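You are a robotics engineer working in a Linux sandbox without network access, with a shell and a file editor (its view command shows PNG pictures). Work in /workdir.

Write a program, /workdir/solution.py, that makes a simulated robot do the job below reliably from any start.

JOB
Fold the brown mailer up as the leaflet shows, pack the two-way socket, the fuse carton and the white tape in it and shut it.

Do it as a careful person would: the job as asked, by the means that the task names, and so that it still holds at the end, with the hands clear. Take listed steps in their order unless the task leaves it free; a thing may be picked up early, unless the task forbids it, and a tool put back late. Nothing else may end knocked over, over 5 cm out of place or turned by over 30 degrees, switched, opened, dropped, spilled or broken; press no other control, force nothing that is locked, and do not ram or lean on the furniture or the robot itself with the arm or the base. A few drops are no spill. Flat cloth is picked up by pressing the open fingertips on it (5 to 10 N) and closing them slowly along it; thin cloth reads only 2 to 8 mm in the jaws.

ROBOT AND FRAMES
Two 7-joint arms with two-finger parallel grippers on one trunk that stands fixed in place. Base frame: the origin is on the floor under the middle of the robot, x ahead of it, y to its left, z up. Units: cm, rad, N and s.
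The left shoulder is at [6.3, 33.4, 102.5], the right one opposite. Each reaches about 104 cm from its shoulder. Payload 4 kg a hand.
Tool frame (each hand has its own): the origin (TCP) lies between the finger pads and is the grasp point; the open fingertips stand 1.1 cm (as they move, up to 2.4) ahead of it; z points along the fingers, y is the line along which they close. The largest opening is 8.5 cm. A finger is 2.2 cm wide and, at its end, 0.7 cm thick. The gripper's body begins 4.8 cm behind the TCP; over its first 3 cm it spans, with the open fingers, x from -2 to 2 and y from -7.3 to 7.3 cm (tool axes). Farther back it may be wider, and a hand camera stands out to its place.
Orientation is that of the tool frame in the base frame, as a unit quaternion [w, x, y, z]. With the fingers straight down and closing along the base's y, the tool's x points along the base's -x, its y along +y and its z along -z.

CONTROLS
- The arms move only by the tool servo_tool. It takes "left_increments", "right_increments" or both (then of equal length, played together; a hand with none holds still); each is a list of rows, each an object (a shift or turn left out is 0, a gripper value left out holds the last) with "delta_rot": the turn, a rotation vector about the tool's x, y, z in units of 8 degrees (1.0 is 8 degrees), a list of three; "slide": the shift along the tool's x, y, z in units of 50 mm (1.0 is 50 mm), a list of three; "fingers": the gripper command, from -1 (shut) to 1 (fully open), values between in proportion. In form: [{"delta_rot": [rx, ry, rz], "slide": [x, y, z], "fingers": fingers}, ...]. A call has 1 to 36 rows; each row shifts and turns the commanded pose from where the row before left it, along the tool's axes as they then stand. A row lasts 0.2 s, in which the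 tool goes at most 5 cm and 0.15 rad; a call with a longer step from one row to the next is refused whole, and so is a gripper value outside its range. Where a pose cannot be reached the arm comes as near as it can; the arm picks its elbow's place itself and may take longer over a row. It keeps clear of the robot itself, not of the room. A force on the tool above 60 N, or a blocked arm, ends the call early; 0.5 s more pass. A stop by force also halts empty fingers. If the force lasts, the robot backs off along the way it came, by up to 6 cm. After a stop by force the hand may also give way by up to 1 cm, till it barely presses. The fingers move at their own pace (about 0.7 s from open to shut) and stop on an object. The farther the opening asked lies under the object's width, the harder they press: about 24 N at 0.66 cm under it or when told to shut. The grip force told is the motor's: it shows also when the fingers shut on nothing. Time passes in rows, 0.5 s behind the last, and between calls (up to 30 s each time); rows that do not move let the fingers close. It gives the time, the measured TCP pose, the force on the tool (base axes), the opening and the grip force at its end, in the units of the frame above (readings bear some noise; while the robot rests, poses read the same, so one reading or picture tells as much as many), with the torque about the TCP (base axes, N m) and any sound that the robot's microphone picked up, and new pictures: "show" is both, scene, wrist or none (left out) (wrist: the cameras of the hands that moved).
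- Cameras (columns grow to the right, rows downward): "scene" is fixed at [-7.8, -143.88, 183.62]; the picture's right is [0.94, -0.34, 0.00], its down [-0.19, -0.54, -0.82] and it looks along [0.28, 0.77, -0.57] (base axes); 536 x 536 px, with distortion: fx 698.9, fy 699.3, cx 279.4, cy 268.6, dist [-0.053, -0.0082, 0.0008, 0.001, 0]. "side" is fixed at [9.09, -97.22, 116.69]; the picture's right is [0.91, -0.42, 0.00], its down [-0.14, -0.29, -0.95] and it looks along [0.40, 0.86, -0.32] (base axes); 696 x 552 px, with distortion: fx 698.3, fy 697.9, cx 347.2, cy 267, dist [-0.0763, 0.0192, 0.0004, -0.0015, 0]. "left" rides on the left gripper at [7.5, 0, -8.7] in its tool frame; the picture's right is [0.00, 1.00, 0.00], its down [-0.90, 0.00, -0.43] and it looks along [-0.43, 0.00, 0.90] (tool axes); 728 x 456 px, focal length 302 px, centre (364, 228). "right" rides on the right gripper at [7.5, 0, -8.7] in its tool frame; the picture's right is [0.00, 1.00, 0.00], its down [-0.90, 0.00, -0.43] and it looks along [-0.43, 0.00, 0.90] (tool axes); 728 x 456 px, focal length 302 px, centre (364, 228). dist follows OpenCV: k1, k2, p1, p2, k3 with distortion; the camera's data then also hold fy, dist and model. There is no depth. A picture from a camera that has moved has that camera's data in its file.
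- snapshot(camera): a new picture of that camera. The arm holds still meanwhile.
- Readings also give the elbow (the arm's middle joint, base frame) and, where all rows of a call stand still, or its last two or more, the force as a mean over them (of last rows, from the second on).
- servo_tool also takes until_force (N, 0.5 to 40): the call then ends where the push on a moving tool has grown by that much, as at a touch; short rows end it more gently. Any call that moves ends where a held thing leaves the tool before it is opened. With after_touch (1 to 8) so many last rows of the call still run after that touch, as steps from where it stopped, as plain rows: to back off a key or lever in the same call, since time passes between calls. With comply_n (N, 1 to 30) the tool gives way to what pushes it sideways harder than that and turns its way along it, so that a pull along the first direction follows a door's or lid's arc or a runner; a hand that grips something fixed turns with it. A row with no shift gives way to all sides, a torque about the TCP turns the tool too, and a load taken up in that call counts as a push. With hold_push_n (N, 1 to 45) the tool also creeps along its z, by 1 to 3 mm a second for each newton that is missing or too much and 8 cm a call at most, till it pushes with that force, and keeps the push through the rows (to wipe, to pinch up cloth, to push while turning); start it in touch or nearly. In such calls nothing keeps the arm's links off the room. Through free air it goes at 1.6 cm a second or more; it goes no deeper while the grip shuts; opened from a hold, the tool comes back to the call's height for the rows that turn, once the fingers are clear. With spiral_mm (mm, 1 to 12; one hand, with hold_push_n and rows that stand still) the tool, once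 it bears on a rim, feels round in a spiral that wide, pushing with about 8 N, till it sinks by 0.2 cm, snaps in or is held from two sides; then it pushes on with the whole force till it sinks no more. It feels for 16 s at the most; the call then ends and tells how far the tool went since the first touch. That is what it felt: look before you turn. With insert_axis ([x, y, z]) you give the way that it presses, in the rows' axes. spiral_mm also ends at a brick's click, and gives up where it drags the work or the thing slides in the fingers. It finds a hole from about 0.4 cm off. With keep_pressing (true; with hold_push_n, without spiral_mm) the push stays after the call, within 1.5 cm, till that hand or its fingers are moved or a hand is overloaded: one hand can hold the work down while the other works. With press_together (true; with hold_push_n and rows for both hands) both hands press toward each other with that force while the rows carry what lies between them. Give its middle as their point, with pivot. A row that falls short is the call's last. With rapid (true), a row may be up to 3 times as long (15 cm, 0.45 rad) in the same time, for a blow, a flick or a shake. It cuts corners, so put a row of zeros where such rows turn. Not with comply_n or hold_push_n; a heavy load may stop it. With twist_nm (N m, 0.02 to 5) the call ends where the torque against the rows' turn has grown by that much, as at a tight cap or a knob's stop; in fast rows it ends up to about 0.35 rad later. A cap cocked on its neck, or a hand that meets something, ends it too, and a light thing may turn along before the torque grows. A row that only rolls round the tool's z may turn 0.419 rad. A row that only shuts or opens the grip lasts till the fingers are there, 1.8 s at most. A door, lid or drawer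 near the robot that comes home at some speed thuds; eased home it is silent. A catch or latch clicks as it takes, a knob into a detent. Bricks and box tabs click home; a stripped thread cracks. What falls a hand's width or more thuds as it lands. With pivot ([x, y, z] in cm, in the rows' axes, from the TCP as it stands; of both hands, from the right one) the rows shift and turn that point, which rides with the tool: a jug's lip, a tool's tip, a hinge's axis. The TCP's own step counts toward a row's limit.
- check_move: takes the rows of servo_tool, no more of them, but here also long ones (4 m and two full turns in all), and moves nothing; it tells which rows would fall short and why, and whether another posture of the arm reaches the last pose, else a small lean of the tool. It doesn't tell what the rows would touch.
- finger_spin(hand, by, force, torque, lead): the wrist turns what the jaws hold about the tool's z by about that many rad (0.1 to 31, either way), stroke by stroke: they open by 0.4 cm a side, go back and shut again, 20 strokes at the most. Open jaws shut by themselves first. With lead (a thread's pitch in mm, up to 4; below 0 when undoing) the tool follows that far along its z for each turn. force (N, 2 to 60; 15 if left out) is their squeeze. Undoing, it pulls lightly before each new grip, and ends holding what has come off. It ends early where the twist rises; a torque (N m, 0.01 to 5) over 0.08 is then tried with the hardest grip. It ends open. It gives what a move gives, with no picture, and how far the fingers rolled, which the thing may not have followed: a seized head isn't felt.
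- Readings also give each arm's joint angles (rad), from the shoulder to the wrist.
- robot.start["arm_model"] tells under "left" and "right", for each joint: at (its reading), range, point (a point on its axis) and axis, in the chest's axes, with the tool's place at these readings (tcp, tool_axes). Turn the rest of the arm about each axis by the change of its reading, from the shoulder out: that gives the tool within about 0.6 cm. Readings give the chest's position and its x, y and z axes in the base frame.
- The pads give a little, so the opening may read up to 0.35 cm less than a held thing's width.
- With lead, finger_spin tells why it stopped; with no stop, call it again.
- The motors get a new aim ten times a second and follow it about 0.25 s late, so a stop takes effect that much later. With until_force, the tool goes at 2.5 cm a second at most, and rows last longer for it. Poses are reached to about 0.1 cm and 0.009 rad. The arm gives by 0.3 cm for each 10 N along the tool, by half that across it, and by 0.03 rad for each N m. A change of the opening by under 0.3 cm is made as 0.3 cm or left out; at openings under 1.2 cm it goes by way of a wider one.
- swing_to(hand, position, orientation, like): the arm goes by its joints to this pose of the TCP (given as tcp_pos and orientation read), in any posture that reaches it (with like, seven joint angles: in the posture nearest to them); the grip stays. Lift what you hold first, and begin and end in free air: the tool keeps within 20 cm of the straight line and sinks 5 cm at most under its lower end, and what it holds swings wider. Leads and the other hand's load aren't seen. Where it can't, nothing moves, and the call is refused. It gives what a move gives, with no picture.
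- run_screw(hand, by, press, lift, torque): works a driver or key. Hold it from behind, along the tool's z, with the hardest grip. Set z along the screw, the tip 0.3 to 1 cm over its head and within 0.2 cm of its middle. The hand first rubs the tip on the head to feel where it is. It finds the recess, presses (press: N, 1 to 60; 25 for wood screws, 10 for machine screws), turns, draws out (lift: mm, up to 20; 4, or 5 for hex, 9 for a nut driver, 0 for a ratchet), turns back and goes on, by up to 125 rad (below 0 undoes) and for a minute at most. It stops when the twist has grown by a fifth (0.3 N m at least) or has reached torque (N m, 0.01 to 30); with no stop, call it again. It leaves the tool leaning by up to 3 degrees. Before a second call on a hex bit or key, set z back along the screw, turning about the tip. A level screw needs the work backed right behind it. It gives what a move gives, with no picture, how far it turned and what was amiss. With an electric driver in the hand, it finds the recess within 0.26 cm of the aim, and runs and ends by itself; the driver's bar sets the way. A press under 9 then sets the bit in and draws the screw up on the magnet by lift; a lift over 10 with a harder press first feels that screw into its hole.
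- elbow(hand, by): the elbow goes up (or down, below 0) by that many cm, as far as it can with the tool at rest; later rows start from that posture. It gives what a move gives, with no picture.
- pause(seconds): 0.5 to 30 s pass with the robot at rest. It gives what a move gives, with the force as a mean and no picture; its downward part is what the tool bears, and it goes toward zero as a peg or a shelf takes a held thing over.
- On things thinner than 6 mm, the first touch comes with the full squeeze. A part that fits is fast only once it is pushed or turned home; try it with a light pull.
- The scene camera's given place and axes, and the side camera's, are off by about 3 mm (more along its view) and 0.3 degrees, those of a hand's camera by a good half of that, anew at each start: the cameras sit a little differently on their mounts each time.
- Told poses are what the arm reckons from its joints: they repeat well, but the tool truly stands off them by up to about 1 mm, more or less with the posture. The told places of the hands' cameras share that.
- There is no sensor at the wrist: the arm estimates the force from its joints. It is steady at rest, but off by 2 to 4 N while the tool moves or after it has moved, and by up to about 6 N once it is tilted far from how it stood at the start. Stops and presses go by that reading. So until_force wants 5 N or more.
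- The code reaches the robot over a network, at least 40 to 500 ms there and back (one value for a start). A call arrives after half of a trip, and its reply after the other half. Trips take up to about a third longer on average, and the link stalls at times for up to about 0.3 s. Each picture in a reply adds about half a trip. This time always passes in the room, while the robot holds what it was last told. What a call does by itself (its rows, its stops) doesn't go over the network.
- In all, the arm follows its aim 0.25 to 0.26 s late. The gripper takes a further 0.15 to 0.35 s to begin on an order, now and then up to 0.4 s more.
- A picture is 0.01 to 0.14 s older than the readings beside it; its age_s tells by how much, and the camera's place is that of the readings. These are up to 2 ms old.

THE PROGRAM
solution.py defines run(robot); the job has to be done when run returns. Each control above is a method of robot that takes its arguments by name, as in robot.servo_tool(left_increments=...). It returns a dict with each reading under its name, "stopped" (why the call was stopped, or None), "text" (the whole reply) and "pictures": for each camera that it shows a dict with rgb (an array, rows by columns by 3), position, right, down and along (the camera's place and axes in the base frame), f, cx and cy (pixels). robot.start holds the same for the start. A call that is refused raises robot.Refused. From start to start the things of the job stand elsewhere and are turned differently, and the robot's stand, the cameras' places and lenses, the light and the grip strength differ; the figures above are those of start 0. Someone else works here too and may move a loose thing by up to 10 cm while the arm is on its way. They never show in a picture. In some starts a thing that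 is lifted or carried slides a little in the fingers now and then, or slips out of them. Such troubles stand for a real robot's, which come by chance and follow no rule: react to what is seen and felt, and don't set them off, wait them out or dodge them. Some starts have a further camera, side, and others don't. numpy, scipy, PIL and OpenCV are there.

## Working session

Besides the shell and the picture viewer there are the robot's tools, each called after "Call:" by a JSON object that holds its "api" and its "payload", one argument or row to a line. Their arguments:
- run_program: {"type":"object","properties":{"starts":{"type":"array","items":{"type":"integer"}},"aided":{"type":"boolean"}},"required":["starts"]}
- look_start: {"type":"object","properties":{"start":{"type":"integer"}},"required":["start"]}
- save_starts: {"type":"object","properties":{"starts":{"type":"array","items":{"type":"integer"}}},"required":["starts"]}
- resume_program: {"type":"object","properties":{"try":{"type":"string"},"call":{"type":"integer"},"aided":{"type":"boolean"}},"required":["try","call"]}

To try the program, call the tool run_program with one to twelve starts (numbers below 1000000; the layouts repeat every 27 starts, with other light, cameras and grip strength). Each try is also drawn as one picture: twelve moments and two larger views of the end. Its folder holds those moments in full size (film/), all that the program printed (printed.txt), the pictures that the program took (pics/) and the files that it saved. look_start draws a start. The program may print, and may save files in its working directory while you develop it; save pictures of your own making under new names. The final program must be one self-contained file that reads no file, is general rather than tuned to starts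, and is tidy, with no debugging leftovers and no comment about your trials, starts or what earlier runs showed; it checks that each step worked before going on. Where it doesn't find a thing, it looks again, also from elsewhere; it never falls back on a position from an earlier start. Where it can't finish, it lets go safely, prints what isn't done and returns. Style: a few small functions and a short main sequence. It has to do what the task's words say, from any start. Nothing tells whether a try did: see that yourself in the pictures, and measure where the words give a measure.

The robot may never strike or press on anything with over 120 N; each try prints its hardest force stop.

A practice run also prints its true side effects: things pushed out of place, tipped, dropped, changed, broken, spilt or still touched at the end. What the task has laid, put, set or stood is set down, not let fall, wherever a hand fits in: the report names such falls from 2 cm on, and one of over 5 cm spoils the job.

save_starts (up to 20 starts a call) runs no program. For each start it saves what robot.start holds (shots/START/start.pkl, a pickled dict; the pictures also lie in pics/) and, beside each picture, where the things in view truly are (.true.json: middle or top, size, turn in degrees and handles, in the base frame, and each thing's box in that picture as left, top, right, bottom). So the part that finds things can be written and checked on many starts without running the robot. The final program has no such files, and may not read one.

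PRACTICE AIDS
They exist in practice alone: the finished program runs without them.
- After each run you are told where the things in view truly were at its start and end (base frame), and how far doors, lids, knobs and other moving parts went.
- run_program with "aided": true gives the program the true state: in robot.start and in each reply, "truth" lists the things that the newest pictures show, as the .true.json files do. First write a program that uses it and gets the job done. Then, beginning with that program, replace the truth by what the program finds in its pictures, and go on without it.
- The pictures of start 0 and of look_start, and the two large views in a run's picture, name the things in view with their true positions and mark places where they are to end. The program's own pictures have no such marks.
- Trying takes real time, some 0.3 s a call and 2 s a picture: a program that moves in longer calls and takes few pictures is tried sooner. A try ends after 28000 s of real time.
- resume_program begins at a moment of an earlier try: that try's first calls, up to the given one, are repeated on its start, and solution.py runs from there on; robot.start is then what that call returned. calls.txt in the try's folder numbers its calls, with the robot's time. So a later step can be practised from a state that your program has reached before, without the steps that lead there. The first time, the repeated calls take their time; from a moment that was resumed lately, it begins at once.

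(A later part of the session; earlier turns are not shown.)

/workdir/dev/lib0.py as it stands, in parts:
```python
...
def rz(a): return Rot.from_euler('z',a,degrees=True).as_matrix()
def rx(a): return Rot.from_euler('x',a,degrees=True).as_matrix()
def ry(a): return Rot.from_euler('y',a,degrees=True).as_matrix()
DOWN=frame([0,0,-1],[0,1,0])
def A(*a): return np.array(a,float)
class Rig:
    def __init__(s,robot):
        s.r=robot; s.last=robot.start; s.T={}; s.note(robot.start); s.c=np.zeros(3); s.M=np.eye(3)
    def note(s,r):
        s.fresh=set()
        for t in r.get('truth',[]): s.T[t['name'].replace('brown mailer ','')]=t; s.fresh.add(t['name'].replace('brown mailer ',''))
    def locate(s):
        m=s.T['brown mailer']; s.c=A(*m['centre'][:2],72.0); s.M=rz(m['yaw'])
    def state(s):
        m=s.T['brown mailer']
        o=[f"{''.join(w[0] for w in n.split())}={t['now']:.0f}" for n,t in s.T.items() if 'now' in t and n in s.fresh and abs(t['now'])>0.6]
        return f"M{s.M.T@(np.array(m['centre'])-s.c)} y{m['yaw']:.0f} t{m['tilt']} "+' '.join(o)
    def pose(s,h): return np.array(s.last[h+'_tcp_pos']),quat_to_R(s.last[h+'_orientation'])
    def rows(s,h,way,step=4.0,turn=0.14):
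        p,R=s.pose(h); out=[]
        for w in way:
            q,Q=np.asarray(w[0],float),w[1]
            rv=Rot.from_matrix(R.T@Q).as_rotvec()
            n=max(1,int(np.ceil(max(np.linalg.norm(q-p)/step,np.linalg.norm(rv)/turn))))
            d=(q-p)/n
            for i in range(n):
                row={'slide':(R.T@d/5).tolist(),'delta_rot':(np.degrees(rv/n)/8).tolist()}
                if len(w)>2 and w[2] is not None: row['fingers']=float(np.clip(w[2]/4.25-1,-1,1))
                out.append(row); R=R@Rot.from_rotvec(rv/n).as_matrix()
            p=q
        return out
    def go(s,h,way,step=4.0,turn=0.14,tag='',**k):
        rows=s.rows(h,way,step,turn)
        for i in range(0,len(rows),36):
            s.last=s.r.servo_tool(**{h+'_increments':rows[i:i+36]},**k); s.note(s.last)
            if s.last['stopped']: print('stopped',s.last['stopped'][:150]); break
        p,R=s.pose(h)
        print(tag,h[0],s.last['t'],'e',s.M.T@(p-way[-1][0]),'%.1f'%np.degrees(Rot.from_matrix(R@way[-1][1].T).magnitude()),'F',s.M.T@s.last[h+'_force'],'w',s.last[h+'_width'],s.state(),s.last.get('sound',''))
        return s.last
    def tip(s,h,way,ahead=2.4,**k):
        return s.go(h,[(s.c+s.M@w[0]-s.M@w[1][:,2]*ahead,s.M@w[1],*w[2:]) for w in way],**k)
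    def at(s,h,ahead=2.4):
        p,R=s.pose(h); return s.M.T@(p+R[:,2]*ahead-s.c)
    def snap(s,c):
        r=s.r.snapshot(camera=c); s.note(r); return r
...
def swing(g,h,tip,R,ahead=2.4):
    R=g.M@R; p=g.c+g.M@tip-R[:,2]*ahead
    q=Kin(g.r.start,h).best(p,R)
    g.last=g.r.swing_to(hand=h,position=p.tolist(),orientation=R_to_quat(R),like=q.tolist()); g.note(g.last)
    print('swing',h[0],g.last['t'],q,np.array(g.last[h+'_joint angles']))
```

Call:
{"api": "run_program", "payload": {
  "starts": [13],
  "aided": true
}}

```text
start 13: the program ran to its end; ended at 49 s after 21 calls; force stops 0; side effects: order box is still touched; picture: runs/008_start13/film.png
truly, at the start (base frame, cm): brown mailer middle [53.1, -6.8, 72.2], turned -88.0 degrees; two-way socket middle [58.7, -30.3, 73.3], turned 30.0 degrees; brown mailer inside top [53.5, -6.8, 72.3], turned -88.0 degrees; fuse carton middle [80.9, -22.7, 72.9], turned -116.0 degrees; white tape middle [66.5, 26.6, 72.9], turned -165.0 degrees; brown mailer right wall top middle [53.7, -23.2, 72.2], turned to -0.0 degrees (shut 90.0, open 0.0); brown mailer right inner wall middle [53.8, -26.7, 72.2], turned to -0.0 degrees (shut 90.0, open 0.0); brown mailer right front ear middle [44.9, -19.0, 72.2], turned to -0.0 degrees (shut 90.0, open 0.0); brown mailer right outer wall middle [53.6, -19.8, 72.2], turned to 0.0 degrees (shut 90.0, open 0.0); brown mailer right back ear middle [62.2, -18.5, 72.1], turned to 0.0 degrees (shut 90.0, open 0.0); brown mailer left inner wall middle [52.5, 13.1, 72.2], turned to -0.0 degrees (shut 90.0, open 0.0); brown mailer front wall middle [44.4, -7.1, 72.2], turned to -0.0 degrees (shut 90.0, open 0.0); brown mailer left wall top middle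 [52.6, 9.7, 72.2], turned to -0.0 degrees (shut 90.0, open 0.0); brown mailer left outer wall middle [52.7, 6.2, 72.2], turned to -0.0 degrees (shut 90.0, open 0.0); brown mailer left front ear middle [44.1, 4.9, 72.2], turned to -0.0 degrees (shut 90.0, open 0.0); brown mailer back wall middle [61.9, -6.5, 72.1], turned to 0.0 degrees (shut 90.0, open 0.0)
truly, at the end (base frame, cm): brown mailer middle [53.5, -6.8, 72.1], turned -88.0 degrees; two-way socket middle [59.1, -30.4, 73.3], turned 25.0 degrees; brown mailer inside top [53.9, -6.8, 72.3], turned -88.0 degrees; fuse carton middle [80.9, -22.7, 72.9], turned -116.0 degrees; white tape middle [66.5, 26.6, 72.9], turned -165.0 degrees; brown mailer front wall middle [44.8, -7.2, 72.2], turned to 0.4 degrees (shut 90.0, open 0.0); brown mailer back wall middle [62.3, -6.5, 72.1], turned to 0.0 degrees (shut 90.0, open 0.0); brown mailer left outer wall middle [53.0, 6.2, 72.1], turned to 0.0 degrees (shut 90.0, open 0.0); brown mailer left front ear middle [44.4, 4.8, 72.2], turned to 0.0 degrees (shut 90.0, open 0.0); brown mailer right front ear middle [45.4, -19.2, 72.2], turned to 0.0 degrees (shut 90.0, open 0.0); brown mailer left back ear middle [61.7, 5.5, 72.2], turned to 0.0 degrees (shut 90.0, open 0.0); brown mailer left wall top middle [52.8, 9.7, 72.2], turned to -0.0 degrees (shut 90.0, open 0.0); brown mailer right outer wall middle [54.1, -19.8, 72.2], turned to 0.0 degrees (shut 90.0, open 0.0); brown mailer right back ear middle [62.7, -18.4, 72.2], turned to 0.0 degrees (shut 90.0, open 0.0); brown mailer left inner wall middle [52.7, 13.1, 72.2], turned to -0.0 degrees (shut 90.0, open 0.0); brown mailer lid middle [71.0, -6.1, 72.2], turned to -0.0 degrees (shut 90.0, open 0.0)
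truly, parts that move: brown mailer right wall top turns from 90 (shut) to 0 (open) degrees: -0 at the start, -0 to -0 on the way, -0 at the end; brown mailer right inner wall turns from 90 (shut) to 0 (open) degrees: -0 at the start, -0 to -0 on the way, -0 at the end; brown mailer right front ear turns from 90 (shut) to 0 (open) degrees: -0 at the start, -0 to -0 on the way, 0 at the end; brown mailer right outer wall turns from 90 (shut) to 0 (open) degrees: 0 at the start, 0 to 0 on the way, 0 at the end; brown mailer right back ear turns from 90 (shut) to 0 (open) degrees: 0 at the start, 0 to 0 on the way, 0 at the end; brown mailer left inner wall turns from 90 (shut) to 0 (open) degrees: -0 at the start, -0 to -0 on the way, -0 at the end; brown mailer front wall turns from 90 (shut) to 0 (open) degrees: -0 at the start, -0 to 4.6 on the way, 0.4 at the end; brown mailer left wall top turns from 90 (shut) to 0 (open) degrees: -0 at the start, -0 to -0 on the way, -0 at the end
 r 1.4 e [-0.02 -0.03  0.06] 0.2 F [-0.9  -0.07  0.7 ] w 0.0 M[0.  0.  0.2] y-88 t0  
swing l 15.0 [ 0.32  0.56 -0.08  1.51 -0.45  0.93 -1.75] [ 0.34  0.56 -0.05  1.52 -0.47  0.93 -1.72]
 l 17.1 e [-0.08 -0.04 -0.01] 0.3 F [ 0.08 -0.7   0.8 ] w 8.52 M[0.  0.  0.2] y-88 t0  
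 l 18.9 e [-0.04  0.06  0.61] 0.3 F [-3.32 -3.49 12.9 ] w 8.55 M[0.  0.  0.1] y-88 t0  
[-2.05  0.06  0.71]
 r 22.8 e [-0.04  0.2  -0.01] 0.2 F [-0.13 -0.8  -0.5 ] w 0.0 M[0.  0.  0.1] y-88 t0  
 r 23.9 e [ 0.06 -0.08 -0.02] 0.2 F [-0.82 -0.67  0.  ] w 0.0 M[0.  0.  0.1] y-88 t0  
 r 26.4 e [-0.04  0.03  0.01] 0.2 F [-0.45 -1.39 -0.2 ] w 0.0 M[0.  0.1 0.1] y-88 t0  
 r 27.5 e [ 0.   -0.09  0.  ] 0.5 F [-1.44 -4.05  0.9 ] w 0.0 M[0.  0.1 0.1] y-88 t0  
 r 28.7 e [ 0.08 -0.08  0.04] 0.5 F [-0.52 -6.29  1.8 ] w 0.0 M[0.01 0.3  0.1 ] y-88 t0  
 r 29.8 e [ 0.    0.01 -0.12] 0.4 F [ 0.17 -3.81 -1.2 ] w 0.0 M[0.01 0.4  0.1 ] y-88 t0 fw=1 
 r 31.1 e [ 0.    0.02 -0.02] 0.2 F [-0.95 -4.27 -1.6 ] w 0.0 M[0.01 0.4  0.1 ] y-88 t0 fw=5 
 r 33.2 e [-0.13  0.09  0.06] 0.5 F [-0.81 -0.17 -0.3 ] w 0.0 M[0.01 0.4  0.1 ] y-88 t0  
 r 34.8 e [-0.02  0.01  0.01] 0.3 F [-1.01 -0.26  0.3 ] w 0.0 M[0.01 0.4  0.1 ] y-88 t0  
 r 36.3 e [ 0.05 -0.03  0.02] 0.2 F [-0.14 -1.1  -0.1 ] w 0.0 M[0.01 0.4  0.1 ] y-88 t0  
 r 38.1 e [-0.02  0.06  0.06] 0.2 F [-0.09  0.2  -0.8 ] w 0.0 M[0.01 0.4  0.1 ] y-88 t0  
 r 39.8 e [ 0.05 -0.05 -0.04] 0.4 F [ 0.07 -0.9   0.4 ] w 0.0 M[0.01 0.4  0.1 ] y-88 t0  
 r 42.5 e [-0.02 -0.06 -0.1 ] 0.4 F [-0.72 -0.48  0.7 ] w 0.0 M[0.01 0.4  0.1 ] y-88 t0  
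M[0.01 0.4  0.1 ] y-88 t0 
[-1.97  0.32  0.72] [-0.1, 1.3, 9.9]
```

```bash
cd /workdir; python3 - <<'E'
s=open('dev/lib0.py').read()
s=s.replace("s.c=np.zeros(3); s.M=np.eye(3)","s.c=np.zeros(3); s.M=np.eye(3); s.cmd={h:s.pose(h) for h in ('left','right')}")
s=s.replace("p,R=s.pose(h); out=[]","p,R=s.cmd[h]; out=[]")
s=s.replace("""        p,R=s.pose(h)
        print(tag""","""        p,R=s.pose(h)
        short='out of reach' in s.last['text']
        if short: print([l for l in s.last['text'].split('\\n') if 'out of reach' in l])
        s.cmd[h]=(p,R) if s.last['stopped'] or short else way[-1][:2]
        print(tag""")
s=s.replace("    print('swing'","    g.cmd[h]=(p,R)\n    print('swing'")
s=s.replace("[:150]","[:300]")
open('dev/lib0.py','w').write(s)
E
cat > dev/t2.py <<'E'
def arc(U,z0,r,angs,R,f=0):
    return [(A(U,-5.65-1.1-r*np.cos(a),z0+r*np.sin(a)),R,f) for a in np.radians(angs)]
def run(robot):
    g=Rig(robot); g.locate()
    g.go('right',[(A(45,-35,100),DOWN,0)])
    RL=ry(-25)@rz(-90)@D
    swing(g,'left',A(-8,0,22),RL,1.1)
    g.tip('left',[(A(-1,0,2),RL,8.5)],1.1)
    g.tip('left',[(A(-1,0,-0.6),RL,8.5)],1.1,step=0.5)
    print(g.at('left',1.1))
    RR=rx(0)@D
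    U=3
    g.tip('right',[(A(U,-16,15),RR,0),(A(U,-14,1.5),RR,0)])
    z=0.0
    g.tip('right',[(A(U,-13.6,z),RR,0)],step=0.5)
    g.tip('right',[(A(U,-12.2,z),RR,0)],step=0.4)
    print(g.at('left',1.1),g.last['left_force'])
    g.tip('right',arc(U,z,5.45,[5,10,15,20,25],RR))
    g.tip('right',arc(U,z,5.7,[35,45],RR))
    g.snap('side')
    g.tip('right',[(A(U,-14,4),RR,0)],step=1)
    g.snap('side')
    g.last=robot.pause(seconds=5); g.note(g.last); print(g.state())
    print(g.at('left',1.1),g.last['left_force'])
E
cat dev/lib0.py dev/t2.py > solution.py
```

```text
(no output)
```

Call:
{"api": "run_program", "payload": {
  "starts": [13],
  "aided": true
}}

```text
start 13: the program ran to its end; ended at 40 s after 13 calls; force stops 0; side effects: order box is still touched; picture: runs/009_start13/film.png
truly, at the start (base frame, cm): brown mailer middle [53.1, -6.8, 72.2], turned -88.0 degrees; two-way socket middle [58.7, -30.3, 73.3], turned 30.0 degrees; brown mailer inside top [53.5, -6.8, 72.3], turned -88.0 degrees; fuse carton middle [80.9, -22.7, 72.9], turned -116.0 degrees; white tape middle [66.5, 26.6, 72.9], turned -165.0 degrees; brown mailer right wall top middle [53.7, -23.2, 72.2], turned to -0.0 degrees (shut 90.0, open 0.0); brown mailer right inner wall middle [53.8, -26.7, 72.2], turned to -0.0 degrees (shut 90.0, open 0.0); brown mailer right front ear middle [44.9, -19.0, 72.2], turned to -0.0 degrees (shut 90.0, open 0.0); brown mailer right outer wall middle [53.6, -19.8, 72.2], turned to 0.0 degrees (shut 90.0, open 0.0); brown mailer right back ear middle [62.2, -18.5, 72.1], turned to 0.0 degrees (shut 90.0, open 0.0); brown mailer left inner wall middle [52.5, 13.1, 72.2], turned to -0.0 degrees (shut 90.0,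 open 0.0); brown mailer front wall middle [44.4, -7.1, 72.2], turned to -0.0 degrees (shut 90.0, open 0.0); brown mailer left wall top middle [52.6, 9.7, 72.2], turned to -0.0 degrees (shut 90.0, open 0.0); brown mailer left outer wall middle [52.7, 6.2, 72.2], turned to -0.0 degrees (shut 90.0, open 0.0); brown mailer left front ear middle [44.1, 4.9, 72.2], turned to -0.0 degrees (shut 90.0, open 0.0); brown mailer back wall middle [61.9, -6.5, 72.1], turned to 0.0 degrees (shut 90.0, open 0.0)
truly, at the end (base frame, cm): brown mailer middle [53.6, -6.8, 72.1], turned -88.0 degrees; two-way socket middle [59.1, -30.5, 73.3], turned 25.0 degrees; brown mailer inside top [54.0, -6.8, 72.3], turned -88.0 degrees; fuse carton middle [80.9, -22.7, 72.9], turned -116.0 degrees; white tape middle [66.5, 26.6, 72.9], turned -165.0 degrees; brown mailer front wall middle [44.8, -7.2, 72.2], turned to 0.1 degrees (shut 90.0, open 0.0); brown mailer back wall middle [62.4, -6.5, 72.1], turned to 0.0 degrees (shut 90.0, open 0.0); brown mailer left outer wall middle [53.0, 6.2, 72.2], turned to 0.1 degrees (shut 90.0, open 0.0); brown mailer right front ear middle [45.4, -19.2, 72.2], turned to 0.0 degrees (shut 90.0, open 0.0); brown mailer left front ear middle [44.4, 4.8, 72.2], turned to 0.0 degrees (shut 90.0, open 0.0); brown mailer left back ear middle [61.7, 5.5, 72.2], turned to 0.0 degrees (shut 90.0, open 0.0); brown mailer right outer wall middle [54.1, -19.8, 72.1], turned to 0.0 degrees (shut 90.0, open 0.0); brown mailer left wall top middle [52.9, 9.7, 72.2], turned to -0.0 degrees (shut 90.0, open 0.0); brown mailer right back ear middle [62.7, -18.5, 72.2], turned to 0.0 degrees (shut 90.0, open 0.0); brown mailer lid middle [71.0, -6.1, 72.2], turned to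 -0.0 degrees (shut 90.0, open 0.0); brown mailer right wall top middle [54.2, -23.3, 72.2], turned to -0.0 degrees (shut 90.0, open 0.0)
truly, parts that move: brown mailer right wall top turns from 90 (shut) to 0 (open) degrees: -0 at the start, -0 to -0 on the way, -0 at the end; brown mailer right inner wall turns from 90 (shut) to 0 (open) degrees: -0 at the start, -0 to -0 on the way, -0 at the end; brown mailer right front ear turns from 90 (shut) to 0 (open) degrees: -0 at the start, -0 to -0 on the way, 0 at the end; brown mailer right outer wall turns from 90 (shut) to 0 (open) degrees: 0 at the start, 0 to 0 on the way, 0 at the end; brown mailer right back ear turns from 90 (shut) to 0 (open) degrees: 0 at the start, 0 to 0 on the way, 0 at the end; brown mailer left inner wall turns from 90 (shut) to 0 (open) degrees: -0 at the start, -0 to -0 on the way, -0 at the end; brown mailer front wall turns from 90 (shut) to 0 (open) degrees: -0 at the start, -0 to 0.1 on the way, 0.1 at the end; brown mailer left wall top turns from 90 (shut) to 0 (open) degrees: -0 at the start, -0 to -0 on the way, -0 at the end
 r 1.4 e [-0.02 -0.03  0.06] 0.2 F [-0.9  -0.07  0.7 ] w 0.0 M[0.  0.  0.2] y-88 t0  
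swing l 15.0 [ 0.32  0.56 -0.08  1.51 -0.45  0.93 -1.75] [ 0.34  0.56 -0.06  1.52 -0.46  0.93 -1.74]
 l 17.3 e [-0.02  0.    0.08] 0.2 F [ 0.08 -0.7   1.  ] w 8.52 M[0.  0.  0.2] y-88 t0  
 l 19.5 e [-0.01 -0.02  1.29] 0.2 F [-5.93 -6.4  22.6 ] w 8.55 M[0.  0.  0.1] y-88 t0  
[-1.   -0.02  0.7 ]
 r 23.4 e [0.02 0.05 0.08] 0.2 F [ 0.07 -1.    0.5 ] w 0.0 M[0.  0.  0.1] y-88 t0  
 r 25.1 e [-0.03  0.06  0.03] 0.2 F [-0.83 -0.97 -0.2 ] w 0.0 M[0.  0.  0.1] y-88 t0  
 r 26.9 e [ 0.12 -0.41  0.01] 0.8 F [ 0.37 -9.52  2.6 ] w 0.0 M[0.01 0.4  0.1 ] y-88 t0  
[-0.92  0.25  0.71] [-3.3, 2.7, 18.6]
 r 29.6 e [-0.06 -0.   -0.01] 0.2 F [-0.71 -0.38  0.6 ] w 0.0 M[0.01 0.4  0.1 ] y-88 t0  
 r 30.9 e [ 0.   -0.03 -0.02] 0.2 F [-1.02 -0.56  0.1 ] w 0.0 M[0.01 0.4  0.1 ] y-88 t0  
 r 33.4 e [-0.02 -0.04 -0.01] 0.2 F [-0.4  -0.09 -0.7 ] w 0.0 M[0.01 0.4  0.1 ] y-88 t0  
M[0.02 0.5  0.1 ] y-88 t0 
[-0.89  0.27  0.7 ] [-3.3, 2.2, 19.0]
```

```bash
cd /workdir; cat > dev/t2.py <<'E'
def run(robot):
    g=Rig(robot); g.locate()
    g.go('right',[(A(45,-35,100),DOWN,0)])
    RL=ry(-25)@rz(-90)@D
    swing(g,'left',A(-8,0,22),RL,1.1)
    g.tip('left',[(A(-3,0,2),RL,8.5)],1.1)
    g.tip('left',[(A(-3,0,-1.0),RL,8.5)],1.1,step=0.5)
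    U=4
    # (name, R, width, tool-frame point that is lowest, tool-frame point that leads)
    for name,R,w,low,lead in [('side',D,0,A(0,0,2.4),A(-1.1,0,2.4)),
                  ('pad8',rx(8)@rz(90)@D,8.5,A(0,4.95,1.1),A(0,4.25,1.1)),
                  ('pad18',rx(18)@rz(90)@D,8.5,A(0,4.95,1.1),A(0,4.25,1.1)),
                  ('back',rz(90)@D,0,A(0,0,2.4),A(0,-0.7,2.4))]:
        print('----',name,R@lead)
        e=(g.M.T@(np.array(g.T['brown mailer']['centre'])-g.c))[1]-11.95
        def P(v,z): return (A(U,v-(R@lead)[1],z-(R@low)[2]),R,w)
        g.tip('right',[P(e-2,8),P(e-1,1),P(e-0.7,0.03)],0,step=2)
        g.tip('right',[P(e+0.6,0.03)],0,step=0.3)
        for z in (0.3,0.7,1.2,1.8):
            g.tip('right',[P(e+0.6+z*z/12.6,z)],0,step=0.1)
        g.snap('left')
        g.tip('right',[P(e-2,2)],0,step=1)
E
cat dev/lib0.py dev/t2.py > solution.py
```

```text
(no output)
```

Call:
{"api": "run_program", "payload": {
  "starts": [13],
  "aided": true
}}

```text
start 13: the program ran to its end; ended at 84 s after 36 calls; force stops 0; side effects: order box is still touched; picture: runs/010_start13/film.png
truly, at the start (base frame, cm): brown mailer middle [53.1, -6.8, 72.2], turned -88.0 degrees; two-way socket middle [58.7, -30.3, 73.3], turned 30.0 degrees; brown mailer inside top [53.5, -6.8, 72.3], turned -88.0 degrees; fuse carton middle [80.9, -22.7, 72.9], turned -116.0 degrees; white tape middle [66.5, 26.6, 72.9], turned -165.0 degrees; brown mailer right wall top middle [53.7, -23.2, 72.2], turned to -0.0 degrees (shut 90.0, open 0.0); brown mailer right inner wall middle [53.8, -26.7, 72.2], turned to -0.0 degrees (shut 90.0, open 0.0); brown mailer right front ear middle [44.9, -19.0, 72.2], turned to -0.0 degrees (shut 90.0,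 open 0.0); brown mailer right outer wall middle [53.6, -19.8, 72.2], turned to 0.0 degrees (shut 90.0, open 0.0); brown mailer right back ear middle [62.2, -18.5, 72.1], turned to 0.0 degrees (shut 90.0, open 0.0); brown mailer left inner wall middle [52.5, 13.1, 72.2], turned to -0.0 degrees (shut 90.0, open 0.0); brown mailer front wall middle [44.4, -7.1, 72.2], turned to -0.0 degrees (shut 90.0, open 0.0); brown mailer left wall top middle [52.6, 9.7, 72.2], turned to -0.0 degrees (shut 90.0, open 0.0); brown mailer left outer wall middle [52.7, 6.2, 72.2], turned to -0.0 degrees (shut 90.0, open 0.0); brown mailer left front ear middle [44.1, 4.9, 72.2], turned to -0.0 degrees (shut 90.0, open 0.0); brown mailer back wall middle [61.9, -6.5, 72.1], turned to 0.0 degrees (shut 90.0, open 0.0)
truly, at the end (base frame, cm): brown mailer middle [53.3, -6.9, 72.1], turned -88.0 degrees; two-way socket middle [58.9, -30.4, 73.3], turned 27.0 degrees; brown mailer inside top [53.7, -6.9, 72.3], turned -88.0 degrees; fuse carton middle [80.9, -22.7, 72.9], turned -116.0 degrees; white tape middle [66.5, 26.6, 72.9], turned -165.0 degrees; brown mailer front wall middle [44.6, -7.2, 72.1], turned to 0.0 degrees (shut 90.0, open 0.0); brown mailer back wall middle [62.1, -6.5, 72.1], turned to 0.0 degrees (shut 90.0, open 0.0); brown mailer left outer wall middle [52.9, 6.1, 72.2], turned to 0.0 degrees (shut 90.0, open 0.0); brown mailer right front ear middle [45.1, -19.2, 72.2], turned to 0.0 degrees (shut 90.0, open 0.0); brown mailer left back ear middle [61.6, 5.4, 72.2], turned to 0.0 degrees (shut 90.0, open 0.0); brown mailer left front ear middle [44.2, 4.8, 72.2], turned to 0.0 degrees (shut 90.0, open 0.0); brown mailer left wall top middle [52.7, 9.6, 72.2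], turned to -0.0 degrees (shut 90.0, open 0.0); brown mailer right outer wall middle [53.8, -19.9, 72.2], turned to 0.0 degrees (shut 90.0, open 0.0); brown mailer left inner wall middle [52.6, 13.0, 72.2], turned to -0.0 degrees (shut 90.0, open 0.0); brown mailer right back ear middle [62.4, -18.5, 72.2], turned to 0.0 degrees (shut 90.0, open 0.0); brown mailer lid middle [70.8, -6.2, 72.2], turned to -0.0 degrees (shut 90.0, open 0.0)
truly, parts that move: brown mailer right wall top turns from 90 (shut) to 0 (open) degrees: -0 at the start, -0.1 to -0 on the way, -0.1 at the end; brown mailer right inner wall turns from 90 (shut) to 0 (open) degrees: -0 at the start, -0 to -0 on the way, -0 at the end; brown mailer right front ear turns from 90 (shut) to 0 (open) degrees: -0 at the start, -0 to -0 on the way, 0 at the end; brown mailer right outer wall turns from 90 (shut) to 0 (open) degrees: 0 at the start, 0 to 0.1 on the way, 0 at the end; brown mailer right back ear turns from 90 (shut) to 0 (open) degrees: 0 at the start, 0 to 0 on the way, 0 at the end; brown mailer left inner wall turns from 90 (shut) to 0 (open) degrees: -0 at the start, -0 to -0 on the way, -0 at the end; brown mailer front wall turns from 90 (shut) to 0 (open) degrees: -0 at the start, -0 to 8.2 on the way, 0 at the end; brown mailer left wall top turns from 90 (shut) to 0 (open) degrees: -0 at the start, -0 to -0 on the way, -0 at the end
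 0.4 F [ 0.77 -6.53  1.7 ] w 0.0 M[0.  0.1 0.1] y-88 t0  
 r 28.1 e [ 0.09 -0.44 -0.13] 0.4 F [ 0.51 -5.52  0.2 ] w 0.0 M[0.  0.1 0.1] y-88 t0 fw=1 
 r 30.0 e [ 0.1  -0.43 -0.17] 0.5 F [ 0.13 -5.01 -2.  ] w 0.0 M[0.  0.1 0.1] y-88 t0 fw=4 
 r 32.2 e [ 0.11 -0.43 -0.2 ] 0.5 F [ 0.6  -5.82 -2.7 ] w 0.0 M[0.01 0.2  0.1 ] y-88 t0 fw=8 
 r 34.5 e [ 0.02 -0.12  0.03] 0.2 F [-0.76 -1.57 -0.7 ] w 0.0 M[0.01 0.2  0.1 ] y-88 t0  
 r 36.8 e [ 0.03 -0.07  0.04] 0.3 F [-0.32 -0.49  1.5 ] w 0.0 M[0.01 0.2  0.1 ] y-88 t0  
---- pad8 [-0.   -4.06 -1.68]
 r 41.2 e [-0.01 -0.16  0.02] 0.2 F [-0.07 -2.1   0.6 ] w 8.52 M[0.01 0.2  0.1 ] y-88 t0  
 r 43.2 e [-0.05 -0.23  0.14] 0.4 F [-0.42 -3.39  2.4 ] w 8.52 M[0.01 0.2  0.1 ] y-88 t0  
 r 44.7 e [-0.01 -0.11  0.06] 0.1 F [ 0.34 -1.71 -0.2 ] w 8.52 M[0.01 0.2  0.1 ] y-88 t0  
 r 46.7 e [ 0.   -0.09  0.05] 0.1 F [ 1.16 -1.24 -0.4 ] w 8.52 M[0.01 0.2  0.1 ] y-88 t0  
 r 48.8 e [ 0.03 -0.07 -0.04] 0.2 F [-0.25 -1.49  0.1 ] w 8.52 M[0.01 0.2  0.1 ] y-88 t0  
 r 51.2 e [ 0.02 -0.1   0.04] 0.1 F [ 0.8  -0.13  0.1 ] w 8.52 M[0.01 0.2  0.1 ] y-88 t0  
 r 53.4 e [ 0.03 -0.16 -0.01] 0.2 F [0.3  0.09 0.8 ] w 8.52 M[0.01 0.2  0.1 ] y-88 t0  
---- pad18 [-0.   -3.7  -2.36]
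 r 56.3 e [-0.03 -0.12  0.  ] 0.3 F [ 0.79 -0.23  2.2 ] w 8.52 M[0.01 0.2  0.1 ] y-88 t0  
 r 58.2 e [-0.01 -0.22  0.08] 0.5 F [ 0.  -2.8  3.8] w 8.52 M[0.01 0.2  0.1 ] y-88 t0  
 r 59.8 e [-0.04 -0.05  0.  ] 0.2 F [ 0.96 -1.03  1.4 ] w 8.52 M[0.01 0.2  0.1 ] y-88 t0  
 r 61.7 e [ 0.   -0.01  0.05] 0.2 F [ 0.68 -0.52  0.5 ] w 8.52 M[0.01 0.2  0.1 ] y-88 t0  
 r 63.9 e [ 0.   -0.12  0.05] 0.2 F [ 0.65 -1.32  1.2 ] w 8.52 M[0.11 0.2  0.1 ] y-88 t0  
 r 66.2 e [-0.04 -0.03  0.05] 0.2 F [ 0.56 -1.12  1.3 ] w 8.52 M[0.11 0.2  0.1 ] y-88 t0  
 r 68.5 e [ 0.04 -0.1   0.06] 0.3 F [-0.12 -0.7   1.3 ] w 8.52 M[0.11 0.2  0.1 ] y-88 t0  
---- back [ 0.   0.7 -2.4]
 r 71.2 e [ 0.06 -0.09  0.06] 0.3 F [-0.43 -0.79  0.9 ] w 0.0 M[0.11 0.2  0.1 ] y-88 t0  
 r 73.2 e [-0.   -0.08  0.25] 0.3 F [-0.59 -2.48  3.4 ] w 0.0 M[0.11 0.2  0.1 ] y-88 t0  
 r 74.7 e [ 0.01 -0.01  0.12] 0.3 F [-0.23 -0.79  0.8 ] w 0.0 M[0.11 0.2  0.1 ] y-88 t0  
 r 76.7 e [ 0.04 -0.06  0.05] 0.3 F [ 0.61  0.28 -0.2 ] w 0.0 M[0.11 0.2  0.1 ] y-88 t0  
 r 78.8 e [-0.03 -0.04  0.06] 0.3 F [ 0.08 -0.7  -0.2 ] w 0.0 M[0.11 0.2  0.1 ] y-88 t0  
 r 81.2 e [-0.02 -0.08  0.09] 0.3 F [-0.12 -0.5   0.3 ] w 0.0 M[0.11 0.2  0.1 ] y-88 t0  
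 r 83.4 e [ 0.03 -0.04  0.13] 0.3 F [-0.19  0.41  0.3 ] w 0.0 M[0.11 0.2  0.1 ] y-88 t0
```

```bash
cd /workdir; cat > dev/t2.py <<'E'
def arc(U,z0,r,angs,R,f=0,v0=0.2):
    return [(A(U,v0-5.65-1.1-r*np.cos(a),z0+r*np.sin(a)),R,f) for a in np.radians(angs)]
def run(robot):
    g=Rig(robot); g.locate()
    g.go('right',[(A(45,-35,100),DOWN,0)])
    RL=ry(-25)@rz(-90)@D
    swing(g,'left',A(-8,0,22),RL,1.1)
    g.tip('left',[(A(-3,0,2),RL,8.5)],1.1)
    g.tip('left',[(A(-3,0,-1.4),RL,8.5)],1.1,step=0.5)
    U=3; R=D; z=-0.05
    g.tip('right',[(A(U,-15,8),R,0),(A(U,-14,1),R,0),(A(U,-13.7,z),R,0)],step=2)
    g.tip('right',[(A(U,-12.0,z),R,0)],step=0.3)
    for a in ([3,6],[9,12],[15,18],[22,26],[30,35],[40,45]):
        g.tip('right',arc(U,z,5.3,a,R),step=0.1)
    g.snap('side')
    g.tip('right',arc(U,z,5.3,[40,30,25],R),step=0.2)
    g.tip('right',arc(U,z,8,[25],R),step=0.5)
    g.snap('side')
    g.last=robot.pause(seconds=5); g.note(g.last); print(g.state())
E
cat dev/lib0.py dev/t2.py > solution.py
```

```text
(no output)
```

Call:
{"api": "run_program", "payload": {
  "starts": [13],
  "aided": true
}}

```text
start 13: the program ran to its end; ended at 55 s after 17 calls; force stops 0; side effects: order box is still touched; picture: runs/011_start13/film.png
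truly, at the start (base frame, cm): brown mailer middle [53.1, -6.8, 72.2], turned -88.0 degrees; two-way socket middle [58.7, -30.3, 73.3], turned 30.0 degrees; brown mailer inside top [53.5, -6.8, 72.3], turned -88.0 degrees; fuse carton middle [80.9, -22.7, 72.9], turned -116.0 degrees; white tape middle [66.5, 26.6, 72.9], turned -165.0 degrees; brown mailer right wall top middle [53.7, -23.2, 72.2], turned to -0.0 degrees (shut 90.0, open 0.0); brown mailer right inner wall middle [53.8, -26.7, 72.2], turned to -0.0 degrees (shut 90.0, open 0.0); brown mailer right front ear middle [44.9, -19.0, 72.2], turned to -0.0 degrees (shut 90.0, open 0.0); brown mailer right outer wall middle [53.6, -19.8, 72.2], turned to 0.0 degrees (shut 90.0, open 0.0); brown mailer right back ear middle [62.2, -18.5, 72.1], turned to 0.0 degrees (shut 90.0, open 0.0); brown mailer left inner wall middle [52.5, 13.1, 72.2], turned to -0.0 degrees (shut 90.0, open 0.0); brown mailer front wall middle [44.4, -7.1, 72.2], turned to -0.0 degrees (shut 90.0, open 0.0); brown mailer left wall top middle [52.6, 9.7, 72.2], turned to -0.0 degrees (shut 90.0, open 0.0); brown mailer left outer wall middle [52.7, 6.2, 72.2], turned to -0.0 degrees (shut 90.0, open 0.0); brown mailer left front ear middle [44.1, 4.9, 72.2], turned to -0.0 degrees (shut 90.0, open 0.0); brown mailer back wall middle [61.9, -6.5, 72.1], turned to 0.0 degrees (shut 90.0, open 0.0)
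truly, at the end (base frame, cm): brown mailer middle [53.7, -6.9, 72.1], turned -87.0 degrees; two-way socket middle [59.4, -30.5, 73.3], turned 22.0 degrees; brown mailer inside top [54.1, -6.8, 72.3], turned -87.0 degrees; fuse carton middle [80.9, -22.7, 72.9], turned -116.0 degrees; white tape middle [66.5, 26.6, 72.9], turned -165.0 degrees; brown mailer front wall middle [44.9, -7.3, 72.2], turned to 0.1 degrees (shut 90.0, open 0.0); brown mailer back wall middle [62.5, -6.4, 72.2], turned to 0.0 degrees (shut 90.0, open 0.0); brown mailer left outer wall middle [53.1, 6.1, 72.2], turned to 0.5 degrees (shut 90.0, open 0.0); brown mailer left front ear middle [44.5, 4.7, 72.2], turned to 0.0 degrees (shut 90.0, open 0.0); brown mailer right front ear middle [45.6, -19.3, 72.2], turned to 0.2 degrees (shut 90.0, open 0.0); brown mailer left back ear middle [61.8, 5.5, 72.2], turned to 0.3 degrees (shut 90.0, open 0.0); brown mailer left wall top middle [52.9, 9.6, 72.2], turned to -0.0 degrees (shut 90.0, open 0.0); brown mailer right outer wall middle [54.3, -19.9, 72.2], turned to 0.1 degrees (shut 90.0, open 0.0); brown mailer left inner wall middle [52.7, 13.0, 72.2], turned to -0.0 degrees (shut 90.0, open 0.0); brown mailer right back ear middle [63.0, -18.4, 72.2], turned to 0.0 degrees (shut 90.0, open 0.0); brown mailer lid middle [71.1, -6.0, 72.2], turned to -0.0 degrees (shut 90.0, open 0.0)
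truly, parts that move: brown mailer right wall top turns from 90 (shut) to 0 (open) degrees: -0 at the start, -0 to -0 on the way, -0 at the end; brown mailer right inner wall turns from 90 (shut) to 0 (open) degrees: -0 at the start, -0 to -0 on the way, -0 at the end; brown mailer right front ear turns from 90 (shut) to 0 (open) degrees: -0 at the start, -0 to 0.2 on the way, 0.2 at the end; brown mailer right outer wall turns from 90 (shut) to 0 (open) degrees: 0 at the start, 0 to 0.1 on the way, 0.1 at the end; brown mailer right back ear turns from 90 (shut) to 0 (open) degrees: 0 at the start, 0 to 0 on the way, 0 at the end; brown mailer left inner wall turns from 90 (shut) to 0 (open) degrees: -0 at the start, -0 to -0 on the way, -0 at the end; brown mailer front wall turns from 90 (shut) to 0 (open) degrees: -0 at the start, -0 to 12.4 on the way, 0.1 at the end; brown mailer left wall top turns from 90 (shut) to 0 (open) degrees: -0 at the start, -0 to -0 on the way, -0 at the end
 r 1.4 e [-0.04 -0.04  0.05] 0.2 F [-0.71 -0.28  0.6 ] w 0.0 M[0.  0.  0.2] y-88 t0  
swing l 15.0 [ 0.32  0.56 -0.08  1.51 -0.45  0.93 -1.75] [ 0.33  0.56 -0.07  1.52 -0.46  0.93 -1.74]
 l 17.2 e [0.01 0.01 0.03] 0.1 F [ 0.38 -0.71  0.9 ] w 8.52 M[0.  0.  0.2] y-88 t0  
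 l 19.5 e [0.04 0.02 2.07] 0.4 F [-8.42 -9.11 36.7 ] w 8.55 M[0.  0.  0.1] y-88 t0  
 r 24.8 e [ 0.01 -0.04  0.05] 0.3 F [-0.65 -1.28  0.2 ] w 0.0 M[0.  0.1 0.1] y-88 t0  
 r 27.0 e [ 0.04 -0.74  0.04] 0.8 F [ -0.11 -11.8    4.1 ] w 0.0 M[0.01 0.2  0.1 ] y-88 t0  
 r 29.3 e [ 0.1  -0.74 -0.21] 0.9 F [ -0.57 -10.69  -0.9 ] w 0.0 M[0.01 0.4  0.1 ] y-88 t0 fw=3 
 r 31.5 e [ 0.13 -0.71 -0.23] 1.0 F [  0.25 -10.11  -1.1 ] w 0.0 M[0.01 0.4  0.1 ] y-87 t0 fw=8 
 r 33.6 e [ 0.14 -0.72 -0.23] 1.1 F [ 1.56 -9.86 -3.1 ] w 0.0 M[0.02 0.5  0.1 ] y-87 t0 fw=12 
 r 36.2 e [-0.01 -0.07 -0.06] 0.2 F [-0.16 -1.6  -0.3 ] w 0.0 M[0.02 0.6  0.1 ] y-87 t0  
 r 38.9 e [-0.   -0.12 -0.02] 0.2 F [-0.14 -1.2  -0.4 ] w 0.0 M[0.02 0.6  0.1 ] y-87 t0  
 r 41.9 e [ 0.01 -0.04  0.05] 0.2 F [-1.42 -0.65 -1.3 ] w 0.0 M[0.12 0.6  0.1 ] y-87 t0  
 r 45.7 e [-0.02 -0.09  0.05] 0.2 F [-0.62 -0.48  0.5 ] w 0.0 M[0.12 0.6  0.1 ] y-87 t0  
 r 48.0 e [ 0.03 -0.1   0.02] 0.2 F [-0.52 -0.58 -1.3 ] w 0.0 M[0.12 0.6  0.1 ] y-87 t0  
M[0.12 0.6  0.1 ] y-87 t0
```

```bash
cd /workdir; cat > dev/t2.py <<'E'
def arc(U,r,angs,tilt=3,v0=0.3,dz=-0.2):
    out=[]
    for a in angs:
        R=rx(-a-tilt)@D
        lead=A(U,v0-5.65,0.15)+rx(-a)@A(0,-r,dz)
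        out.append((lead-R@A(-1.1,0,0),R,0))
    return out
def run(robot):
    g=Rig(robot); g.locate()
    g.go('right',[(A(45,-35,100),DOWN,0)])
    RL=ry(-30)@rz(-90)@D
    swing(g,'left',A(-8,0,22),RL,1.1)
    g.tip('left',[(A(-4,0,2),RL,8.5)],1.1)
    g.tip('left',[(A(-4,0,-1.1),RL,8.5)],1.1,step=0.5)
    U=4; R=D; z=-0.05
    g.tip('right',[(A(U,-15,8),R,0),(A(U,-14,1),R,0)]+arc(U,7.1,[0]),step=2)
    g.tip('right',arc(U,5.3,[0]),step=0.3)
    for a in ([3,6],[9,12],[15,18],[22,26],[30,35],[40,45]):
        g.tip('right',arc(U,5.3,a),step=0.15)
    g.snap('side')
    for a in ([40],[35],[30],[25],[20]):
        g.tip('right',arc(U,5.3,a),step=0.2)
    g.tip('right',arc(U,8,[20]),step=0.5)
    g.snap('side')
    g.last=robot.pause(seconds=5); g.note(g.last); print(g.state())
E
cat dev/lib0.py dev/t2.py > solution.py
```

```text
(no output)
```

Call:
{"api": "run_program", "payload": {
  "starts": [13],
  "aided": true
}}

```text
start 13: the program ran to its end; ended at 58 s after 21 calls; force stops 0; side effects: order box is still touched; picture: runs/012_start13/film.png
truly, at the start (base frame, cm): brown mailer middle [53.1, -6.8, 72.2], turned -88.0 degrees; two-way socket middle [58.7, -30.3, 73.3], turned 30.0 degrees; brown mailer inside top [53.5, -6.8, 72.3], turned -88.0 degrees; fuse carton middle [80.9, -22.7, 72.9], turned -116.0 degrees; white tape middle [66.5, 26.6, 72.9], turned -165.0 degrees; brown mailer right wall top middle [53.7, -23.2, 72.2], turned to -0.0 degrees (shut 90.0, open 0.0); brown mailer right inner wall middle [53.8, -26.7, 72.2], turned to -0.0 degrees (shut 90.0, open 0.0); brown mailer right front ear middle [44.9, -19.0, 72.2], turned to -0.0 degrees (shut 90.0, open 0.0); brown mailer right outer wall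 middle [53.6, -19.8, 72.2], turned to 0.0 degrees (shut 90.0, open 0.0); brown mailer right back ear middle [62.2, -18.5, 72.1], turned to 0.0 degrees (shut 90.0, open 0.0); brown mailer left inner wall middle [52.5, 13.1, 72.2], turned to -0.0 degrees (shut 90.0, open 0.0); brown mailer front wall middle [44.4, -7.1, 72.2], turned to -0.0 degrees (shut 90.0, open 0.0); brown mailer left wall top middle [52.6, 9.7, 72.2], turned to -0.0 degrees (shut 90.0, open 0.0); brown mailer left outer wall middle [52.7, 6.2, 72.2], turned to -0.0 degrees (shut 90.0, open 0.0); brown mailer left front ear middle [44.1, 4.9, 72.2], turned to -0.0 degrees (shut 90.0, open 0.0); brown mailer back wall middle [61.9, -6.5, 72.1], turned to 0.0 degrees (shut 90.0, open 0.0)
truly, at the end (base frame, cm): brown mailer middle [53.7, -6.8, 72.1], turned -87.0 degrees; two-way socket middle [59.5, -30.4, 73.3], turned 22.0 degrees; brown mailer inside top [54.1, -6.8, 72.3], turned -87.0 degrees; fuse carton middle [80.9, -22.7, 72.9], turned -116.0 degrees; white tape middle [66.5, 26.6, 72.9], turned -165.0 degrees; brown mailer front wall middle [45.0, -7.3, 72.2], turned to 0.0 degrees (shut 90.0, open 0.0); brown mailer left outer wall middle [53.0, 6.2, 72.2], turned to 0.3 degrees (shut 90.0, open 0.0); brown mailer back wall middle [62.5, -6.3, 72.1], turned to 0.0 degrees (shut 90.0, open 0.0); brown mailer right front ear middle [45.7, -19.3, 72.2], turned to 0.0 degrees (shut 90.0, open 0.0); brown mailer left front ear middle [44.4, 4.7, 72.2], turned to 0.0 degrees (shut 90.0, open 0.0); brown mailer left back ear middle [61.7, 5.6, 72.2], turned to 0.0 degrees (shut 90.0, open 0.0); brown mailer left wall top middle [52.8, 9.6, 72.2], turned to -0.0 degrees (shut 90.0, open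 0.0); brown mailer left inner wall middle [52.6, 13.1, 72.2], turned to -0.0 degrees (shut 90.0, open 0.0); brown mailer right outer wall middle [54.4, -19.8, 72.2], turned to 0.1 degrees (shut 90.0, open 0.0); brown mailer lid middle [71.1, -5.9, 72.2], turned to -0.0 degrees (shut 90.0, open 0.0); brown mailer right back ear middle [63.0, -18.3, 72.2], turned to 0.0 degrees (shut 90.0, open 0.0)
truly, parts that move: brown mailer right wall top turns from 90 (shut) to 0 (open) degrees: -0 at the start, -0.1 to -0 on the way, -0.1 at the end; brown mailer right inner wall turns from 90 (shut) to 0 (open) degrees: -0 at the start, -0 to -0 on the way, -0 at the end; brown mailer right front ear turns from 90 (shut) to 0 (open) degrees: -0 at the start, -0 to -0 on the way, 0 at the end; brown mailer right outer wall turns from 90 (shut) to 0 (open) degrees: 0 at the start, 0 to 0.1 on the way, 0.1 at the end; brown mailer right back ear turns from 90 (shut) to 0 (open) degrees: 0 at the start, 0 to 0 on the way, 0 at the end; brown mailer left inner wall turns from 90 (shut) to 0 (open) degrees: -0 at the start, -0 to -0 on the way, -0 at the end; brown mailer front wall turns from 90 (shut) to 0 (open) degrees: -0 at the start, -0 to 7 on the way, 0 at the end; brown mailer left wall top turns from 90 (shut) to 0 (open) degrees: -0 at the start, -0 to -0 on the way, -0 at the end
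 r 1.4 e [-0.04 -0.04  0.05] 0.2 F [-0.71 -0.28  0.6 ] w 0.0 M[0.  0.  0.2] y-88 t0  
swing l 14.7 [ 0.26  0.56 -0.09  1.57 -0.57  0.9  -1.61] [ 0.28  0.56 -0.07  1.57 -0.58  0.9  -1.61]
 l 16.8 e [-0.02  0.06  0.08] 0.2 F [ 1.2  -0.14  2.  ] w 8.52 M[0.  0.  0.2] y-88 t0  
 l 19.2 e [-0.   -0.    1.88] 0.2 F [-7.75 -9.94 32.7 ] w 8.55 M[0.  0.  0.1] y-88 t0  
 r 24.3 e [-0.04 -0.12  0.05] 0.2 F [-0.59 -2.58  4.4 ] w 0.0 M[0.  0.  0.1] y-88 t0  
 r 26.6 e [ 0.2  -0.8   0.05] 0.8 F [  1.56 -12.56   6.7 ] w 0.0 M[0.01 0.4  0.1 ] y-87 t0  
 r 28.8 e [ 0.23 -0.62 -0.2 ] 0.7 F [ 0.29 -8.82 -0.9 ] w 0.0 M[0.02 0.6  0.1 ] y-87 t0 fw=3 
 r 30.9 e [ 0.17 -0.63 -0.18] 1.1 F [ 1.02 -8.04 -1.9 ] w 0.0 M[0.02 0.6  0.1 ] y-87 t0 fw=7 
 r 33.1 e [-0.07 -0.05 -0.03] 0.3 F [-0.64 -1.18 -2.4 ] w 0.0 M[0.02 0.6  0.1 ] y-87 t0  
 r 35.6 e [ 0.04 -0.11 -0.03] 0.2 F [-2.44 -1.02 -1.7 ] w 0.0 M[0.02 0.6  0.1 ] y-87 t0  
 r 38.2 e [ 0.06 -0.05 -0.04] 0.3 F [-3.82 -0.37 -1.2 ] w 0.0 M[0.02 0.6  0.1 ] y-87 t0  
 r 40.8 e [ 0.   -0.1  -0.02] 0.4 F [-5.83 -0.8  -1.3 ] w 0.0 M[0.02 0.6  0.1 ] y-87 t0  
 r 43.0 e [ 0.04 -0.02  0.03] 0.3 F [-4.72 -0.44 -2.1 ] w 0.0 M[0.02 0.6  0.1 ] y-87 t0  
 r 44.5 e [ 0.07 -0.08 -0.  ] 0.3 F [-2.99  0.3  -1.2 ] w 0.0 M[0.02 0.6  0.1 ] y-87 t0  
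 r 46.1 e [ 0.01 -0.09  0.04] 0.3 F [-2.6   0.09 -1.2 ] w 0.0 M[0.02 0.6  0.1 ] y-87 t0  
 r 47.6 e [-0.   -0.1  -0.03] 0.2 F [-3.11 -0.29 -0.8 ] w 0.0 M[0.02 0.6  0.1 ] y-87 t0  
 r 49.2 e [ 0.   -0.15  0.01] 0.4 F [-1.48  0.55 -0.3 ] w 0.0 M[0.02 0.6  0.1 ] y-87 t0  
 r 51.3 e [ 0.01 -0.07 -0.02] 0.4 F [-2.38  0.48 -0.9 ] w 0.0 M[0.02 0.6  0.1 ] y-87 t0  
M[0.02 0.6  0.1 ] y-87 t0
```

```bash
cd /workdir; cat > dev/t2.py <<'E'
def run(robot):
    g=Rig(robot); g.locate()
    g.go('right',[(A(45,-35,100),DOWN,0)])
    RL=ry(-30)@rz(-90)@D
    swing(g,'left',A(-8,0,22),RL,1.1)
    g.tip('left',[(A(-4,0,2),RL,8.5)],1.1)
    g.tip('left',[(A(-4,0,0.2),RL,8.5)],1.1,step=0.5)
    g.tip('left',[(A(-4,-7,0.2),RL,8.5)],1.1,step=1)
    g.tip('left',[(A(-4,-14,0.2),RL,8.5)],1.1,step=1,show='both')
    g.tip('left',[(A(-4,-14,-0.5),RL,8.5)],1.1,step=1)
    g.snap('side')
E
cat dev/lib0.py dev/t2.py > solution.py
```

```text
(no output)
```

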